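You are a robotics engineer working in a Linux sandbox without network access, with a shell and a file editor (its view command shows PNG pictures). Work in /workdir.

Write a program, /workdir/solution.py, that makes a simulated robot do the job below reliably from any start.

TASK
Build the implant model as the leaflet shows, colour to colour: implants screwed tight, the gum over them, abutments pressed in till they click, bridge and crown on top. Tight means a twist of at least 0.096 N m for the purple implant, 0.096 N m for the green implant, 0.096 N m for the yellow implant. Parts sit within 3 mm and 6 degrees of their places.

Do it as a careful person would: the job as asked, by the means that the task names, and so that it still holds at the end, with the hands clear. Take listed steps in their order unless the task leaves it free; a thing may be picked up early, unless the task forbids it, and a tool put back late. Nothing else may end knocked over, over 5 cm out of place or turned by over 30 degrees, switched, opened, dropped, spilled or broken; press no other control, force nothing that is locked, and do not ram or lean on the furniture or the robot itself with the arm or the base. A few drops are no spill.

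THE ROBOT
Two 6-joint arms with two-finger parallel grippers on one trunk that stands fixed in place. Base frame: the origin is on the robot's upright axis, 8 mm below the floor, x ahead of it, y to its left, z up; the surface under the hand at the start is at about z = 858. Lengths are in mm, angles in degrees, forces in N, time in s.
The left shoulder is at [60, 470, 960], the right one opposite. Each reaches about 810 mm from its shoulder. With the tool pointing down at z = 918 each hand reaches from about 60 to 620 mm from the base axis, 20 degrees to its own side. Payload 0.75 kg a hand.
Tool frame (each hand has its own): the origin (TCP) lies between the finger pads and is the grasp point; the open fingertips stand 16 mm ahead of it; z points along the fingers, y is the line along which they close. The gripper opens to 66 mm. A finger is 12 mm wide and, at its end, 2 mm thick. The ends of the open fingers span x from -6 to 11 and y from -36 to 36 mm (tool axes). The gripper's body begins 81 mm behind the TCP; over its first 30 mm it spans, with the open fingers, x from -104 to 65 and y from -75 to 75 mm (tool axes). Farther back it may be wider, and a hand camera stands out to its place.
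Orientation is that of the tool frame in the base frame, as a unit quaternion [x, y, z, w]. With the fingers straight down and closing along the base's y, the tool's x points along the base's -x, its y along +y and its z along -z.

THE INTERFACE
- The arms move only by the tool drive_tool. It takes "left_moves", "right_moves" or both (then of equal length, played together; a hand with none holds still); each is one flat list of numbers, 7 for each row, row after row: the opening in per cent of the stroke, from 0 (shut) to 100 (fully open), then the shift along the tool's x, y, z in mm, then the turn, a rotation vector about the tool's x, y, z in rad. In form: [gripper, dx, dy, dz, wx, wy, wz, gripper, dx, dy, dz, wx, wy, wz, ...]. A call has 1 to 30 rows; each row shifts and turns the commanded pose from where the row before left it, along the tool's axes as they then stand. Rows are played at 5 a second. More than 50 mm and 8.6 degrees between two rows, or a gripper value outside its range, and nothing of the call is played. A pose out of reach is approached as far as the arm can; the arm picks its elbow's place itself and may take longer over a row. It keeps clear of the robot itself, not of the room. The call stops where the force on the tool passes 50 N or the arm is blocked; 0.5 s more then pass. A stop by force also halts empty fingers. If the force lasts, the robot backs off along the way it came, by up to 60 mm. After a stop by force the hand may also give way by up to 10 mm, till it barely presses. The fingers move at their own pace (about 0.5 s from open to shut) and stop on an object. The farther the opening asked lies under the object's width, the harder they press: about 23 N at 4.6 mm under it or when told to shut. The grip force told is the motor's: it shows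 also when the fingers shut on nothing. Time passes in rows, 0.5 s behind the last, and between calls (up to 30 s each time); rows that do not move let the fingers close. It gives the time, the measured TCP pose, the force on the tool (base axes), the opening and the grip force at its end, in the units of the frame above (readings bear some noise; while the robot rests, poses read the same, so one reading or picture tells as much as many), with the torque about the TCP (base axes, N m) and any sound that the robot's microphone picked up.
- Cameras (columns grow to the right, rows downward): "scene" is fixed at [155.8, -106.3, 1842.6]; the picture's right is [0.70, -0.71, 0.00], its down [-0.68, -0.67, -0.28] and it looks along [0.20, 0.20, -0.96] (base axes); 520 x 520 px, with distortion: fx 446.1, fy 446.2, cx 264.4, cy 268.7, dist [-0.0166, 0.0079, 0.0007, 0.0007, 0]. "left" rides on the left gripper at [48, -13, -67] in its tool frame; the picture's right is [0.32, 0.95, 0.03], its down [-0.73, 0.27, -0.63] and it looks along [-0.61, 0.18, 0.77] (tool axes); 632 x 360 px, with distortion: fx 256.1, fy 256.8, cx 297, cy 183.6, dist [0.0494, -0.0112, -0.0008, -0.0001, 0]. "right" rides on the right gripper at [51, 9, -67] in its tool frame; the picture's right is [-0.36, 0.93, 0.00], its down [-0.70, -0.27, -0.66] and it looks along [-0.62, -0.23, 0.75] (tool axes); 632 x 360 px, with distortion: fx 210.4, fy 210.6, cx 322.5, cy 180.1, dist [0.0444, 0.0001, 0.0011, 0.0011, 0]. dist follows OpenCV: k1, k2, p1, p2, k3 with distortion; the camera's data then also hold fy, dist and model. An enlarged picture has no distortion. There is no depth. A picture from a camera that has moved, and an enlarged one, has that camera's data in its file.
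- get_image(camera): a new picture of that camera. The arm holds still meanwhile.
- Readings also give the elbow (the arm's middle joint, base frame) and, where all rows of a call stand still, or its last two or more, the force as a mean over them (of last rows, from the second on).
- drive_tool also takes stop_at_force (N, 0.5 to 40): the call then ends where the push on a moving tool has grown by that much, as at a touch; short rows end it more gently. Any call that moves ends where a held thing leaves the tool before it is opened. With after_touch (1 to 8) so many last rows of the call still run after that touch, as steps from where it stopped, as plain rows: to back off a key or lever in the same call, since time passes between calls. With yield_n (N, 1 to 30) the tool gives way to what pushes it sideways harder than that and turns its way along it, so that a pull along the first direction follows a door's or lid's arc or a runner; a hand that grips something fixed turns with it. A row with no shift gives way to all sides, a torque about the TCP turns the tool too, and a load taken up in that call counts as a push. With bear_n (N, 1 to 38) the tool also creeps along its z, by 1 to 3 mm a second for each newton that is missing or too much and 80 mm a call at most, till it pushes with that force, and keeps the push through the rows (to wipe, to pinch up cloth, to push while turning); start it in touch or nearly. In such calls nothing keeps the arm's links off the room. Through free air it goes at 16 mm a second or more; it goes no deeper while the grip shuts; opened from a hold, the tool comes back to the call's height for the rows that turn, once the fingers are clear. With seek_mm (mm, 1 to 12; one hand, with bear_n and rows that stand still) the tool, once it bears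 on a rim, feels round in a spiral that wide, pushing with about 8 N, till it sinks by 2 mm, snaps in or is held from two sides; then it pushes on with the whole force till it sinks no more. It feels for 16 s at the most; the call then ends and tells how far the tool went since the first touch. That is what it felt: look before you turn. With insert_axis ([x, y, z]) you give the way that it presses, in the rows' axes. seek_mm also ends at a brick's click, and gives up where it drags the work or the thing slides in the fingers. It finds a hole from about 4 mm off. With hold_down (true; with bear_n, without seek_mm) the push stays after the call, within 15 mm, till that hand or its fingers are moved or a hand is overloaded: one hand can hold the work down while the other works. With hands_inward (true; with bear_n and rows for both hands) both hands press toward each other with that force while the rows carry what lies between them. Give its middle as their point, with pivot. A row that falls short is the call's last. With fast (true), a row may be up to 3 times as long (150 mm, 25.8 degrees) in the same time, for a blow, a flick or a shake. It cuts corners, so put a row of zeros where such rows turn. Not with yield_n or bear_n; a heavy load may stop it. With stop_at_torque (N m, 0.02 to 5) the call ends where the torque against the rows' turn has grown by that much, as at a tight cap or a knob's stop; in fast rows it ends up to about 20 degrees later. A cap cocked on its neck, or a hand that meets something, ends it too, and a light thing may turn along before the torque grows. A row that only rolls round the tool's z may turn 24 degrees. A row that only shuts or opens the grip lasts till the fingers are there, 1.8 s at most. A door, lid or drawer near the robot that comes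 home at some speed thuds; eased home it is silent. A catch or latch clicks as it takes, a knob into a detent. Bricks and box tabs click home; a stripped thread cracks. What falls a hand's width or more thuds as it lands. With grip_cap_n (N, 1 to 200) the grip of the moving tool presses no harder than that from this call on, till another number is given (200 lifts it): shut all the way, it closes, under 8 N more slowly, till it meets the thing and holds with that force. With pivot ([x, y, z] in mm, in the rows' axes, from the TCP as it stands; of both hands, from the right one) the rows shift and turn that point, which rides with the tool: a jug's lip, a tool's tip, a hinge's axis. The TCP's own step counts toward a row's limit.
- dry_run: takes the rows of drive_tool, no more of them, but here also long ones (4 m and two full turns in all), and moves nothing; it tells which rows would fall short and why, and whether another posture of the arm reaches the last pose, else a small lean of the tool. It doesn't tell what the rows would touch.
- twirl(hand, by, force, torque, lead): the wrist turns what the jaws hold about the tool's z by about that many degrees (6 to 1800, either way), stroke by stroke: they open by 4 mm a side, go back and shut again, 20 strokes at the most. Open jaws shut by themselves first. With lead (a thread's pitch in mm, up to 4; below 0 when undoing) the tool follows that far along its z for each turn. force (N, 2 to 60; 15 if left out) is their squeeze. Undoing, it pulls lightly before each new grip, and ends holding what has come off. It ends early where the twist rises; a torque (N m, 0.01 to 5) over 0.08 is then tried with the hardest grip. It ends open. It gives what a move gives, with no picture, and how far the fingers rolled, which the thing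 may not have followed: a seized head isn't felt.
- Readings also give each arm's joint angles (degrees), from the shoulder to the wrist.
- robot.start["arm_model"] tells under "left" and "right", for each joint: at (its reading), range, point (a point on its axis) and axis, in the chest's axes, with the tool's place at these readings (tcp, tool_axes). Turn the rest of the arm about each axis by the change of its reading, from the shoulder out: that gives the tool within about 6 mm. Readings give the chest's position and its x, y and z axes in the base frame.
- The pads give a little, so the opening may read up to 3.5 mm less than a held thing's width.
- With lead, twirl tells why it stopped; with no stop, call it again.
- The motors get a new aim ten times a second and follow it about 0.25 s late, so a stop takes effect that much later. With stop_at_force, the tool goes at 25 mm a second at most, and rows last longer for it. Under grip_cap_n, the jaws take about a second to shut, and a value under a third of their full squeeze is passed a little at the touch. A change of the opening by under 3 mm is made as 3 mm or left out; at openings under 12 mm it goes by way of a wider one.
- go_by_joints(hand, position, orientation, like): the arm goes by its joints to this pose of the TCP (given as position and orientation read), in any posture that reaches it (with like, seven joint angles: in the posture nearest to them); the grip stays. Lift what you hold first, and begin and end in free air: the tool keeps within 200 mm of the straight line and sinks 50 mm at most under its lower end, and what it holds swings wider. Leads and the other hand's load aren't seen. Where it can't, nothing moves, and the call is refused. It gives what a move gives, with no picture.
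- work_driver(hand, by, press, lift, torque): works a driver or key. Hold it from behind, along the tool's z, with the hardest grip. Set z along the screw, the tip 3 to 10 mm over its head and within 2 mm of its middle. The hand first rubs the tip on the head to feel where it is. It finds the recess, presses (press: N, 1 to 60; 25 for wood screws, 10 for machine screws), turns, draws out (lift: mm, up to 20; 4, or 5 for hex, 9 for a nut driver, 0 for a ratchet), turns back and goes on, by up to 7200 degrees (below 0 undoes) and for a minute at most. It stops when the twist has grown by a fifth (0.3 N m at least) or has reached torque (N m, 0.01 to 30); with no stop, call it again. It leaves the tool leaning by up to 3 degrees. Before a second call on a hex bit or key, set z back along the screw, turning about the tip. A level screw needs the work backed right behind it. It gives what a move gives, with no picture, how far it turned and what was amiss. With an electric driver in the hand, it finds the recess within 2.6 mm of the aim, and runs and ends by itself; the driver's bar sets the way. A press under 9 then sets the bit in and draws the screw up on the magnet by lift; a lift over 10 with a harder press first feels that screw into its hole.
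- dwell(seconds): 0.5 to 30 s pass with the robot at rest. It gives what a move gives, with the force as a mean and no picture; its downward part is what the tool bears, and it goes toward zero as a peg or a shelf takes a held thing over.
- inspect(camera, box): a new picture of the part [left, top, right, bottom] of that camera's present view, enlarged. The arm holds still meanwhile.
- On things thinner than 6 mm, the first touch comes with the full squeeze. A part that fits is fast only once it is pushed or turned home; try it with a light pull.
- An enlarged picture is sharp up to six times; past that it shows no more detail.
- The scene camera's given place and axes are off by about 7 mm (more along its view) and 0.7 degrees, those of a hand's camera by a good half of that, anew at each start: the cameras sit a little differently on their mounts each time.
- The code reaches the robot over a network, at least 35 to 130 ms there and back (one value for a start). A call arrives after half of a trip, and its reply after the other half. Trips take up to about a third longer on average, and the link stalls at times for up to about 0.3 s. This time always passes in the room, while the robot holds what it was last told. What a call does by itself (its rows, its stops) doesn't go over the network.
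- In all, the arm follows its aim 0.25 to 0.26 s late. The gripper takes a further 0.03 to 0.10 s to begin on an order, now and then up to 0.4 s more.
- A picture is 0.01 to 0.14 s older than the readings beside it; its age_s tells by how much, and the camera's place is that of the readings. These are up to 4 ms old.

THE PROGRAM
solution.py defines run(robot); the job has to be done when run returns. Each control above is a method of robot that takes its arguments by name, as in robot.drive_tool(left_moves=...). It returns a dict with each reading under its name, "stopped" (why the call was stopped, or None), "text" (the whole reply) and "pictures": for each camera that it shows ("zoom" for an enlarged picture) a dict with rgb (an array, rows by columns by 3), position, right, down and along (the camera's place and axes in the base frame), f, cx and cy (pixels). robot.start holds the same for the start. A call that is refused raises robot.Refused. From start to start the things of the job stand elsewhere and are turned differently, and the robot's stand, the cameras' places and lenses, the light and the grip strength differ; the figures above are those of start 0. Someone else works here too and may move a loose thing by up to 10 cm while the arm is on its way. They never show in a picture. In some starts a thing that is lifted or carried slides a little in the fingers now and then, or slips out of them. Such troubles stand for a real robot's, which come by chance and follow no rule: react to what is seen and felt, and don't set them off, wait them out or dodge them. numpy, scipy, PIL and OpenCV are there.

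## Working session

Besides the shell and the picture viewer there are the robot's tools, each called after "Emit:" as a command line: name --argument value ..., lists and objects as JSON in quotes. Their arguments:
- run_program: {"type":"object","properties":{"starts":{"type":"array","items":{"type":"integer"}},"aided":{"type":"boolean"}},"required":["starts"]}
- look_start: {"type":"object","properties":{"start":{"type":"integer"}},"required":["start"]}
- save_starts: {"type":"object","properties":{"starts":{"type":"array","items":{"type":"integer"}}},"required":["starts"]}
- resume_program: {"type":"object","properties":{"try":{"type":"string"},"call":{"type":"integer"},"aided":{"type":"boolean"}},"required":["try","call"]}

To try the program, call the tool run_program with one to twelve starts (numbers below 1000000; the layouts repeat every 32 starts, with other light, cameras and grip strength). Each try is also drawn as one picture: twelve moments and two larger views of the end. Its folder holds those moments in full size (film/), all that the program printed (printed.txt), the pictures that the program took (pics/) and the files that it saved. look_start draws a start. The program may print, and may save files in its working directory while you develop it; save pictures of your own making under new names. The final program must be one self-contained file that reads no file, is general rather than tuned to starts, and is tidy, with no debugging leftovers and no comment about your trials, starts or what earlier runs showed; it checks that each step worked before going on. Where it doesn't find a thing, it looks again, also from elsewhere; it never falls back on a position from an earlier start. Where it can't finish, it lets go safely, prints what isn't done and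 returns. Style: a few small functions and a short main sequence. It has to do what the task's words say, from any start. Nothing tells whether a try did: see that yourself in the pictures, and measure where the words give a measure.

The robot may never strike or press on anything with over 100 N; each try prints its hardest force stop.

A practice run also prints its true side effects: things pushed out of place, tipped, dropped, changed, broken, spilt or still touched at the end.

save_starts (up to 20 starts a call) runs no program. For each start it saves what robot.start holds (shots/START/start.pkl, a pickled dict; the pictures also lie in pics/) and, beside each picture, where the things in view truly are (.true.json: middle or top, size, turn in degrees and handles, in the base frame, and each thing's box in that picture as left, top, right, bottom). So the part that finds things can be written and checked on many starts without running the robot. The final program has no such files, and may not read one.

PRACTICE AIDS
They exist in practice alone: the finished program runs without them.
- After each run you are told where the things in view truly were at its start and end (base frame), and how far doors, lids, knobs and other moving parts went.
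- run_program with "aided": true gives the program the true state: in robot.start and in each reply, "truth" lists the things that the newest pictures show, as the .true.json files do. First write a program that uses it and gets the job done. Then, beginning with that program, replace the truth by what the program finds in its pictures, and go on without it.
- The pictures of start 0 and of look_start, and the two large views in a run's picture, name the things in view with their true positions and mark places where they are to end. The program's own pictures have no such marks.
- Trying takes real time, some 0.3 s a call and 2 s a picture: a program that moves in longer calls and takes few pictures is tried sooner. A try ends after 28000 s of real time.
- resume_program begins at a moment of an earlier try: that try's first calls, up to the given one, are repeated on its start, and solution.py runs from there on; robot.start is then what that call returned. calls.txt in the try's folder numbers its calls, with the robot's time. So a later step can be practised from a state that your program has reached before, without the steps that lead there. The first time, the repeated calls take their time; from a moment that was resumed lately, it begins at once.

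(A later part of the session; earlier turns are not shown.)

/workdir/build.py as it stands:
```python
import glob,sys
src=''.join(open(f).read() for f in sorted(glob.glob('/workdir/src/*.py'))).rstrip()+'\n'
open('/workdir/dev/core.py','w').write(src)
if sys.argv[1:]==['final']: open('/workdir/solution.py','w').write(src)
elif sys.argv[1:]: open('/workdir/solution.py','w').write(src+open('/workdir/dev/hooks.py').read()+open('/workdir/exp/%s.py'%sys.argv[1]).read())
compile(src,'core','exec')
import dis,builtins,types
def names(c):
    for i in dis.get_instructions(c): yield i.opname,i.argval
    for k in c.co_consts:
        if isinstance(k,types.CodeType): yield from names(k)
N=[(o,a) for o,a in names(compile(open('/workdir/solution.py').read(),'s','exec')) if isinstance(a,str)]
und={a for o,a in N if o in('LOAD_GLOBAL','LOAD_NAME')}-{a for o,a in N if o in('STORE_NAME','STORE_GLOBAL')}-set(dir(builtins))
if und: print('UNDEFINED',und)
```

```bash
cd /workdir; cat src/80_handle.py src/90_task.py
```

```text
def fingertip_paths(bench, points, distance, *touched):
    """Arms and postures, the most upright first, that lead the shut fingertips through these points.

    They keep that distance from all but the touched things."""
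    for lean, arm, facing in itertools.product(range(0, 61, 10), bench.arms, (0, 90, -90, 45, -45)):
        tools = pose(turn(Z, heading(points[0] - arm.shoulder)) @ turn(Y, 180 - lean) @ turn(Z, facing), points)
        postures = arm.solve(tools @ pose(position=(3 * np.sign(tools[0, 2, 0].round(1)) - 4, 0, -16)))
        if joint_margin(postures).min() > 3:
            if np.min(bench.room(arm, postures, 0, [*touched, *bench.arms])) > distance:
                yield arm, postures


def push_path(bench, start, way, far, *touched):
    """An arm and its postures that set the fingertips down behind a point and push on that far, if there are any."""
    for arm, postures in fingertip_paths(bench, start + np.outer(np.linspace(-16, far, 9), way), 1, *touched):
        if bench.room(arm, np.linspace(postures[0], arm.dipped(postures[0], -HOVER), 4), 0)[0].min() > 2:
            return arm, postures
    return None


def shoves(bench, part):
    """Paths that push a part along or across its length, each with how well the part could then be grasped."""
    solids, along = bench.solids(part, *bench.arms), heading(part.place[:, 2 if part.round else 0])
    least = min(clearance(part, part.place, solids), 3) - 3
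    for side, aslant, far in itertools.product(range(0, 360, 90), (0, -10, 10, -20, 20), (35, 70)):
        way = turn(Z, along + side + aslant)[:, 0]
        places = [shifted(part.place, way * far * share) for share in (.3, .6, 1)]
        on_table = bench.top.room((part.middle() + way * far)[None], np.zeros(1)) < -25
        if not on_table or min(clearance(part, place, solids) for place in places) < least:
            continue
        rear = np.r_[part.middle()[:2], bench.table + 8] + way * np.min((part.corners() - part.middle()) @ way)
        if path := push_path(bench, rear, way, far, part):
            takes = [take for arm in bench.arms for take in reaches(bench, arm, part, places[-1], ROOMY).values()]
            yield max((take.score for take in takes), default=-50) - far / 20 - abs(aslant) / 10, path


# ---------------------------------------------------------------- handling


def refit(thing, start, view, slack, axes=np.eye(3)):
    """Fits a thing from where it is thought to be, or else from where its colours are."""
    found = thing.fit(start, view, slack, 4, axes)
    if found[1] > .8:
        return found
    start = thing.fit(overlay(thing.shape, start, view, 15)[0], view, slack, 8, axes)[0]
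    other = thing.fit(start, view, slack, 4, axes)
    return other if other[1] > found[1] + .1 else found


def visible(bench, arm, joints, thing):
    """How many points of a thing's outline the hand's camera would see from a posture."""
    tool = arm.tool_at(joints)
    hand = [(hand_shape(round(arm.width)), tool)] + ([(arm.held.shape, tool @ arm.grasp)] if arm.held else [])
    view = View(arm.camera.whole, tool @ arm.camera.mount, 1).behind(hand + bench.solids(thing, arm, arm.held))
    return len(outline(thing.shape, thing.place, view)[0])


def glimpse(bench, arm, thing):
    """Measures a thing anew with the hand's camera; tells whether it was about where it was thought to be."""
    view = arm.camera.look(thing.corners(), 10).behind(bench.solids(thing))
    level = not thing.round and abs(thing.place[2, :3]).max() > .998
    found = refit(thing, thing.place, view, [5, 5, 3, .5, .5, 5] if level else [5, 5, 3, 10, 10, 10])
    if found[1] < (.7 if thing.round else .55) and thing.odd:
        anew = recognise(bench, thing, view, thing.middle(), heading(thing.place[:, 0]))
        found = max(found, anew, key=lambda f: f[1])
    if found[1] > .55:
        bench.found(thing, found[0])
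    return found[1] > .55


def visit(bench, arm, thing, near):
    """Measures a thing from a posture with a good view, close to a given one; tells whether it was seen."""
    tool = arm.tool_at(near)
    beside = np.array([arm.solve(shifted(tool, side * tool[:3, 1])) for side in range(-75, 76, 25)])
    postures = [near, *free(bench, arm, beside, 10), *viewpoints(bench, arm, thing.middle(), (150, 240))[:40]]
    postures.sort(key=lambda joints: norm((joints - near) * SWEEP) - min(visible(bench, arm, joints, thing), 140))
    return any(travel(bench, arm, joints) and glimpse(bench, arm, thing) for joints in postures[:15:5])


def examine(bench, teeth):
    """Finds from several views at once how teeth lie, as their outline is much the same from any one side."""
    def match(rotation):
        place = pose(rotation, teeth.middle()) @ pose(position=-teeth.shape.middle)
        for view in 2 * views:
            place = teeth.fit(place, view, [3, 3, 3, 6, 6, 6], 4)[0]
        return place, sum(teeth.fit(place, view, [2, 2, 2, .3, .3, .3], 3)[1] for view in views)

    arm = bench.nearest_arm(teeth.middle())
    arm.opening, views = WIDEST, []
    for joints in unlike(viewpoints(bench, arm, teeth.middle(), (150, 260)), arm.joints, 6):
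        if travel(bench, arm, joints) and glimpse(bench, arm, teeth):
            views.append(arm.camera.look(teeth.corners(), 15).behind(bench.solids(teeth)))
    if views[1:]:
        rotations = [teeth.place[:3, :3], *teeth.attitudes, *teeth.odd]
        teeth.place = max(map(match, rotations), key=lambda found: found[1])[0]
    park(bench, arm)


def hover(bench, arm, posture):
    """Measures the jaw's place anew and takes the arm to a posture that depends on it."""
    return visit(bench, arm, bench.jaw, posture()) and travel(bench, arm, posture())


def check_hold(bench, arm):
    """Tells whether the part is seen in the hand, and measures how it sits, as it may have slid or swung."""
    part = arm.held
    if not part or part.kind == "stand":
        return bool(part)
    view, axes = arm.camera.look(part.corners(), 12).behind(bench.solids(part)), arm.tool[:3, :3]
    best = part.fit(part.place, view, [2, .5, 2, 1.5, 6, 1.5], 4, axes)
    holds = [arm.grasp @ pose(position=x * X) for x in (0, 18, -18, 36, -36) if abs(x) < .7 * part.shape.half[0]]
    for swung, slid, hold in itertools.product((0, 25, -25, 50, -50, 75, -75), (0 * Z, 7 * Z, 7 * X, -7 * X), holds):
        if best[1] > .72:
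            break
        place = arm.tool @ pose(turn(Y, swung), PADS + slid) @ pose(position=-PADS) @ hold
        for reach in (8, 4):
            place, score = part.fit(place, view, [3, .7, 3, 2, 10, 2], reach, axes)
        best = (place, score) if score > best[1] + .08 else best
    if best[1] > .55:
        part.place, arm.grasp = best[0], inv(arm.tool) @ best[0]
    return best[1] > .55


def descend(arm, tool, height, tolerance):
    """Lines the hand up over a pose, then sinks on to it; tells whether nothing was in the way."""
    above = raised(tool, height)
    if abs(tool[2, 1]) < .1:
        above = arm.tool_at(arm.dipped(arm.solve(tool), -height))
    arm.settle(above, [tolerance, tolerance, 4, 2, 2, 2])
    arm.follow([arm.joints + arm.solve(tool) - arm.solve(above)], .15)
    if arm.tool[2, 3] - tool[2, 3] < 10:
        arm.settle(tool, [1.5, 1.5, 1.2, 3, 3, 3], tries=5)
    return arm.tool[2, 3] - tool[2, 3] < 4 and not arm.bears()


def take_up(bench, part, take):
    arm, arm.opening = take.arm, take.opening
    park(bench, bench.other(arm))
    if travel(bench, arm, arm.solve(raised(take.tool, HOVER))) and descend(arm, take.tool, HOVER, 1.0):
        arm.grip(0)
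        if abs(arm.width - take.width + 1.5) < 4.5:
            arm.held, arm.grasp, arm.source = part, inv(arm.tool) @ part.place, take
            arm.grasp[1, 3] -= apply(arm.grasp, part.shape.middle)[1]
            arm.rise(10 if part.kind == "stand" else 40)
            return check_hold(bench, arm) or bool(arm.held)
    part.missed.append(take.tool)
    let_go(arm, min(arm.width + 6, take.opening))
    return False


def let_go(arm, opening, height=40):
    arm.held = None
    arm.grip(opening)
    if abs(arm.tool[2, 1]) > .3:
        arm.follow([arm.solve(raised(arm.tool, height))], .2)
    arm.dip(-height, .3)


def fetch(bench, part, plan):
    """Takes a part in hand, planning anew after each close look; returns where it is to be put."""
    take, put = plan()
    for leeway in (16, 24, 32, np.inf, np.inf):
        arm = take.arm if take else bench.nearest_arm(part.middle())
        park(bench, bench.other(arm))
        if take:
            arm.opening, part.favourite = take.opening, take.tool
            if not travel(bench, arm, arm.solve(raised(take.tool, HOVER + 14))):
                part.missed.append(take.tool)
        if not (take and glimpse(bench, arm, part) or visit(bench, arm, part, arm.joints) or sweep(bench, part)):
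            break
        for other in neighbours(part, [bench.jaw, *bench.loose(part)], 20):
            if visible(bench, arm, arm.joints, other) > 40:
                glimpse(bench, arm, other)
        take, put = plan()
        if take is None:
            break
        if take.arm is arm and apart(take.tool, part.favourite) < leeway:
            return put if take_up(bench, part, take) else None
    return None


def tool_for(part, grasp, place, like):
    """The tool pose, nearest to a given one, that brings a part in that grasp to a place."""
    held = like @ grasp
    if part.round:
        return pose(swing(held[:3, 2], place[:3, 2]) @ held[:3, :3], place[:3, 3]) @ inv(grasp)
    return min(twins(part, place), key=lambda twin: apart(twin, held)) @ inv(grasp)


def set_down(bench, put):
    """Lowers the held part to a resting place and lets go."""
    arm, part = put.arm, put.arm.held
    joints = arm.solve(tool_for(part, arm.grasp, put.place, put.tool))
    arrived = attainable(bench, arm, joints, 10) and travel(bench, arm, arm.dipped(joints, -15))
    if arrived and (check_hold(bench, arm) or arm.held):
        arm.dip(part.lowest(part.place) - part.lowest(put.place) + 3)
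        let_go(arm, put.opening)
        part.moves += 1


def lay_down(arm):
    """Lowers the held part on to whatever is under it and lets go."""
    before = np.inf
    while arm.tool[2, 3] < before - 3:
        before = arm.tool[2, 3]
        arm.dip(8)
    let_go(arm, arm.source.opening)


def put_away(bench):
    """Lays whatever is still in a hand on a free spot of the table, or where it came from, or right where it is."""
    for arm in (arm for arm in bench.arms if arm.held):
        puts = (carry_to(bench, arm, place, ROOMY) for place in free_places(bench, arm.held))
        for put in [*itertools.islice(filter(None, puts), 0 if arm.held.kind == "stand" else 2), arm.source]:
            if arm.held:
                set_down(bench, put)
        if arm.held:
            lay_down(arm)


def shift_by_plan(bench, thing, plan):
    if put := fetch(bench, thing, plan):
        set_down(bench, put)
    return put is not None


def make_room(bench, part):
    """Moves the nearest thing that hems a part in a little away from it; tells whether there was one to move."""
    return any(shift_by_plan(bench, thing, lambda: plan_aside(bench, thing, part))
               for thing in neighbours(part, bench.loose(part), 16) if not lies_on(part, thing))


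def push_along(bench, arm, postures):
    park(bench, bench.other(arm))
    arm.opening, above = 0, arm.dipped(postures[0], -HOVER)
    if travel(bench, arm, above):
        arm.settle(arm.tool_at(above), [1, 1, 2, 3, 3, 5], 16 * Z)
        arm.follow(postures, .15)
        arm.ease()
        arm.follow([postures[0], above], .3)


def shove(bench, part):
    """Pushes a part that can't be grasped where it lies to a better spot; tells whether there was a way to."""
    _, path = max(shoves(bench, part), key=lambda found: found[0], default=(0, None))
    if path:
        push_along(bench, *path)
        part.missed = []
    return bool(path)


# ---------------------------------------------------------------- the steps of the job

CLICK_FORCE = 45
STIFF, TIGHT = .12, .3  # N m at the wrist's motor, of which about .05 is its own friction
INSIDE = {"implant": 8, "gum": 10, "abutment": 4.5, "bridge": 10, "crown": 6}
PRESS_AT = {"gum": (5, 0, 15), "abutment": (0, 0, 30), "bridge": (0, 0, 26), "crown": (0, 0, 26)}


def goal_of(bench, part):
    return bench.seat(part, max(SEATED[part.kind], -14))


def height(bench, part):
    """How far the part is above its seat."""
    return (inv(bench.seat(part, SEATED[part.kind])) @ part.place)[2, 3]


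def unclicked(bench, *newest):
    """Whether one of the abutments put in was not heard to click, or was heard to pop out again."""
    mounted = sum(part.kind == "abutment" and part.level is not None for part in bench.things.values())
    return mounted + len(newest) > sum(arm.clicks for arm in bench.arms)


def press(bench, arm, part, least, most):
    """Lowers and pushes the held part, then eases off; tells whether it has found its way in.

    It gets the least force in any case, and once it is inside, up to the most or till it clicks."""
    clicks = arm.clicks
    arm.dip(height(bench, part))
    for force in range(0, most, 3):
        if not arm.held or arm.clicks > clicks or most < CLICK_FORCE and height(bench, part) < 1:
            break
        if force > least and height(bench, part) > INSIDE[part.kind] or not arm.push(3, part.middle()):
            break
    arm.ease()
    return arm.clicks > clicks or arm.held and height(bench, part) < INSIDE[part.kind]


def caught(bench, part):
    """Whether a part's foot has at least entered the mouth of its place."""
    return height(bench, part) < (ENTRY[part.kind] - SEATED[part.kind]) * part.scale - 1.5


def press_on(bench, part, most, along=0):
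    """Presses on a part in its place with the shut fingertips, till a click or up to a force."""
    point = apply(goal_of(bench, part), (PRESS_AT[part.kind] + along * X) * part.scale)
    arm, (joints,) = next(fingertip_paths(bench, point[None], 4, part, bench.jaw), (None, [None]))
    if arm is None:
        raise Trouble(f"the {part.name} is out of reach for pressing")
    park(bench, bench.other(arm))
    arm.opening, clicks = 0, arm.clicks
    if travel(bench, arm, arm.dipped(joints, -30)):
        arm.settle(arm.tool_at(arm.dipped(joints, -20)), [.7, .7, 3, 3, 3, 5], 16 * Z)
        arm.dip(20)
        for _ in range(0, most, 3):
            if arm.clicks == clicks and apply(arm.tool, 16 * Z)[2] > point[2] - 6:
                arm.push(3, point)
        arm.ease()
        arm.dip(-30)


def sits(bench, arm, part):
    """Whether the part, now let go, is seen in its hole, or level on its seat."""
    view = arm.camera.look(part.corners(), 10).behind(bench.solids(part))
    place, score = refit(part, part.place, view, [1, 1, 2, 2, 2, 4])
    if score < .7:
        place, score = max((place, score), in_place(bench, part, view, part.middle()), key=lambda found: found[1])
    if score > (.45 if part.round else .75):
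        part.place = place
    elif not visit(bench, arm, part, view_along(bench, arm, part.middle(), (150, 220), X - Z)):
        return False
    off = min((gap(twin, part.place) for twin in twins(part, bench.seat(part, SEATED[part.kind]))), key=norm)
    if part.round:
        return np.all(abs(off) < [6, 6, 14, 12, 12, 180])
    return np.all(abs(off) < [5, 5, 5, 4, 4, 4]) and off[2] < 2.5


def within_reach(bench, arm, put):
    """Whether the held part can be brought to its place as it now sits in the hand."""
    return attainable(bench, arm, arm.solve(tool_for(arm.held, arm.grasp, goal_of(bench, arm.held), put.tool)), 3)


def roomiest(bench, arm, part):
    """The opening that keeps the fingers farthest from both the part and its surroundings."""
    def least_gap(opening):
        return min(bench.room(arm, arm.joints[None], opening, [part])[0][0], (opening - arm.source.width) / 2).round()

    return max(np.minimum(arm.source.width + np.array([20, 16, 12, 8]), WIDEST), key=least_gap)


def insert(bench, part, put):
    """Lowers the held part on to its place and lets go once it is in; tells whether it is."""
    arm, planned = put.arm, inv(put.tool) @ put.place

    def above(clearance, aside=(0, 0, 0)):
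        tool = tool_for(part, arm.grasp, bench.seat(part, ENTRY[part.kind] - 3), put.tool)
        return arm.dipped(arm.solve(shifted(tool, aside)), -3 - clearance)

    for aside in (0 * X, 0 * X, *turn(Z, [0, 180, 90, 270, 45, 225, 135, 315]) @ (1.6 * X)):
        if not (hover(bench, arm, lambda: above(32)) and check_hold(bench, arm) and within_reach(bench, arm, put)):
            break
        arm.follow([above(32), above(5)], .3)
        arm.settle(arm.tool_at(above(5, aside)), [.5, .5, 2, 1.2, 1.2, 4 if part.round else .5], arm.grasp[:3, 3])
        most = CLICK_FORCE if part.kind == "abutment" and norm((arm.grasp - planned)[:3, 3]) < 9 else 6
        inside = arm.held and press(bench, arm, part, 6, most)
        if inside or arm.held and caught(bench, part) and press(bench, arm, part, 15, most):
            let_go(arm, roomiest(bench, arm, part))
            return True
        arm.follow([above(12)], .2)
    return False


def on_head(arm, part, lean, rolls):
    """Postures that hold an implant's head, the hand leaning and rolled round the implant by these angles."""
    facings = pose(turn(Z, heading(part.middle() - arm.shoulder) - np.asarray(rolls)), part.place[:3, 3])
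    return arm.solve(facings @ grasp(40 * part.scale * Z, 0, -lean, 0, 10.5))


def longest_stroke(bench, part):
    """The arm, its lean and the first and last angle of the longest free stroke round an implant."""
    found, rolls = [], np.arange(-160, 161, 4)
    for arm, lean in itertools.product(bench.arms, range(0, 46, 5)):
        postures = on_head(arm, part, lean, rolls)
        barred = rolls[(joint_margin(postures) < 0) | (bench.room(arm, postures, 34, [part, *bench.arms])[0] < 1)]
        first, last = max(barred[barred <= 0], default=-164) + 4, min(barred[barred >= 0], default=164) - 4
        if last - first > 30:
            found.append((last - first - 2 * lean, arm, lean, first, last))
    if not found:
        raise Trouble(f"the {part.name} is out of reach for turning")
    return max(found, key=lambda stroke: stroke[0])[1:]


def twist(arm):
    return -np.dot(arm.reply[f"{arm.name}_moment"], arm.tool[:3, 2])


def stroke(bench, arm, part, lean, roll, last):
    """Turns the gripped implant on, bearing down so that the jaw stays put, in small steps near the end.

    Returns how sure it is to be tight: 2 for a hard stop, 1 for a stiff stretch, on which the pads may slip."""
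    stiff = []
    while roll < last and len(stiff) < 9:
        near = part.level < 2 - SHANK_LENGTH
        step = min(48 if not near else 6 if not stiff else 2 if stiff[-1] < TIGHT else .7, last - roll)
        bench.fix(part, max(part.level - PITCH * step / 360, -SHANK_LENGTH))
        if not arm.follow(on_head(arm, part, lean, np.linspace(roll, roll + step, 7)[1:]), .8, 5):
            break
        if arm.width < 24 * part.scale - 4:
            break
        roll += step
        stiff = stiff + [twist(arm)] if near and twist(arm) > STIFF or len(stiff) > 4 else []
        if stiff and (min(stiff[-2:]) > TIGHT or stiff[-1] > 1.3 * TIGHT):
            return 2
    return int(len(stiff) > 4 and max(stiff) > (STIFF + TIGHT) / 2)


def tighten(bench, part):
    """Screws an implant in, stroke by stroke, until it is felt tight in more than one grip."""
    arm, lean, first, last = longest_stroke(bench, part)
    park(bench, bench.other(arm))
    arm.opening, sure, before = 34, 0, bench.jaw.place
    for _ in range(1500 // (last - first) + 4):
        start = max(first, -20) if sure else first
        if not hover(bench, arm, lambda: arm.dipped(on_head(arm, part, lean, start), -HOVER)):
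            break
        jaw_turned, before = gap(bench.jaw.place, before)[5] > 4, bench.jaw.place
        if sure and jaw_turned:
            return True
        descend(arm, arm.tool_at(on_head(arm, part, lean, start)), HOVER, 1.2)
        gripped = arm.grip(0) and abs(arm.width - 24 * part.scale + 1) < 2.2
        felt = gripped and stroke(bench, arm, part, lean, start, last)
        sure = felt and sure + felt
        arm.ease()
        let_go(arm, 34, HOVER)
        if sure > 2 or not gripped:
            break
    return sure > 2


def screw_in(bench, part):
    """Tells whether the implant got tight, or else that it isn't in its hole after all."""
    level = SEATED[part.kind]
    for _ in range(4):
        bench.fix(part, level)
        if tighten(bench, part):
            return True
        refresh(bench, bench.jaw)
        level, part.level = part.level, None
        if not sits(bench, bench.nearest_arm(part.middle()), part):
            return False
    raise Trouble(f"the {part.name} did not get tight")


def straighten(bench):
    """Pushes an end of the jaw back if it has crept far off while an implant was turned."""
    jaw, home = bench.jaw, bench.homes[bench.jaw]
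    model = [jaw] + [part for part in bench.things.values() if part.level is not None]
    for _ in range(4):
        refresh(bench, jaw)
        off, x = max(((apply(inv(jaw.place) @ home, x * X)[1], x) for x in (-70, 70)), key=lambda end: abs(end[0]))
        if abs(off) < 24 or clearance(jaw, home, bench.solids(*model)) < -4:
            break
        side = np.sign(off)
        if path := push_path(bench, apply(jaw.place, [x, -26 * side, 38]), side * jaw.place[:3, 1], abs(off), *model):
            push_along(bench, *path)


def secure(bench, arm, part):
    """Finishes a part that has been put in its place; tells whether it is tight, clicked in or right down."""
    if part.kind == "implant":
        return sits(bench, arm, part) and screw_in(bench, part)
    if part.kind == "abutment":
        if unclicked(bench, part) and sits(bench, arm, part):
            press_on(bench, part, CLICK_FORCE)
        return not unclicked(bench, part)
    if sits(bench, arm, part):
        return True
    viewpoint = arm.joints
    press_on(bench, part, 15)
    part.place, arm.opening = shifted(part.place, -height(bench, part) * Z), WIDEST
    park(bench, bench.other(arm))
    return travel(bench, arm, viewpoint) and sits(bench, arm, part)


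def clear_way(bench, part, attempt):
    """Moves what lies on the part or on the jaw, or stands too near for a good grasp, or else the part itself.

    Tells whether it did."""
    for other in bench.loose(part):
        if other.kind in SEATED and (lies_on(other, part) or lies_on(other, bench.jaw)):
            if shift_by_plan(bench, other, lambda: plan_move(bench, other, goal_of(bench, other), direct=False)):
                return True
    take = plan_move(bench, part, goal_of(bench, part))[0]
    if (attempt > 5 or take is None or take.score < -7.5) and make_room(bench, part):
        return True
    return attempt > 1 and (take is None or len(part.missed) > 3) and shove(bench, part)


def mount(bench, part):
    """Gets a part on to its place from wherever it lies, by way of the table if it needs another grasp."""
    for attempt in range(16):
        refresh(bench, part)
        if part.colour == "ivory" and (attempt or part.place[2, 2] < .9):
            examine(bench, part)
        goal = goal_of(bench, part)
        put = not clear_way(bench, part, attempt) and fetch(bench, part, lambda: plan_move(bench, part, goal))
        if put and put.place is not goal:
            set_down(bench, put)
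        elif put and within_reach(bench, put.arm, put) and insert(bench, part, put) and secure(bench, put.arm, part):
            return bench.fix(part, -SHANK_LENGTH if part.kind == "implant" else SEATED[part.kind])
        put_away(bench)
    raise Trouble(f"the {part.name} would not go on its place")


def click_again(bench, teeth):
    """Presses on the teeth, over their abutments, if one of these has popped out meanwhile."""
    for along in (-42, 42, -42, 42) if teeth.kind == "bridge" else (0, 0):
        if unclicked(bench):
            press_on(bench, teeth, CLICK_FORCE, along)
    if unclicked(bench):
        print(f"An abutment under the {teeth.name} has not clicked in again.")


def run(robot):
    bench = Bench(robot)
    steps = [f"{c} implant" for c in COLOURS] + ["gum"] + [f"{c} abutment" for c in COLOURS] + ["bridge", "crown"]
    try:
        prepare(bench)
        while steps:
            part = bench.things[steps[0]]
            mount(bench, part)
            steps.pop(0)
            if part.kind == "implant":
                straighten(bench)
            if part.colour == "ivory":
                click_again(bench, part)
    except (Trouble, robot.Refused) as trouble:
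        print(f"Stopped: {trouble}. Not done: {', '.join(steps) or 'the last press on the crown'}.")
    with contextlib.suppress(Trouble, robot.Refused):
        put_away(bench)
        park(bench)
```

```bash
cd /workdir; python build.py final; cp solution.py tmp/final_064.py; wc -l solution.py; head -30 solution.py; python -m pyflakes solution.py 2>&1 | head; grep -nE "open\(|pickle|truth|import os|/workdir|print\(" solution.py; python -c "import solution"
```

```text
1973 solution.py
"""Builds the dental implant model: implants, gum, abutments, bridge and crown."""
import collections
import contextlib
import functools
import itertools

import cv2
import numpy as np
from scipy.optimize import least_squares
from scipy.spatial import ConvexHull
from scipy.spatial.transform import Rotation

# ---------------------------------------------------------------- geometry

X, Y, Z = np.eye(3)
inv = np.linalg.inv
norm = np.linalg.norm


def unit(v):
    return v / max(norm(v), 1e-9)


def turn(axis, degrees=1.0):
    return Rotation.from_rotvec(np.multiply.outer(np.radians(degrees), axis)).as_matrix()


def pose(rotation=np.eye(3), position=(0, 0, 0)):
    out = np.zeros((np.shape(rotation)[:-2] or np.shape(position)[:-1]) + (4, 4))
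    out[..., :3, :3], out[..., :3, 3], out[..., 3, 3] = rotation, position, 1
python3.13: No module named pyflakes
1953:        print(f"An abutment under the {teeth.name} has not clicked in again.")
1970:        print(f"Stopped: {trouble}. Not done: {', '.join(steps) or 'the last press on the crown'}.")
```

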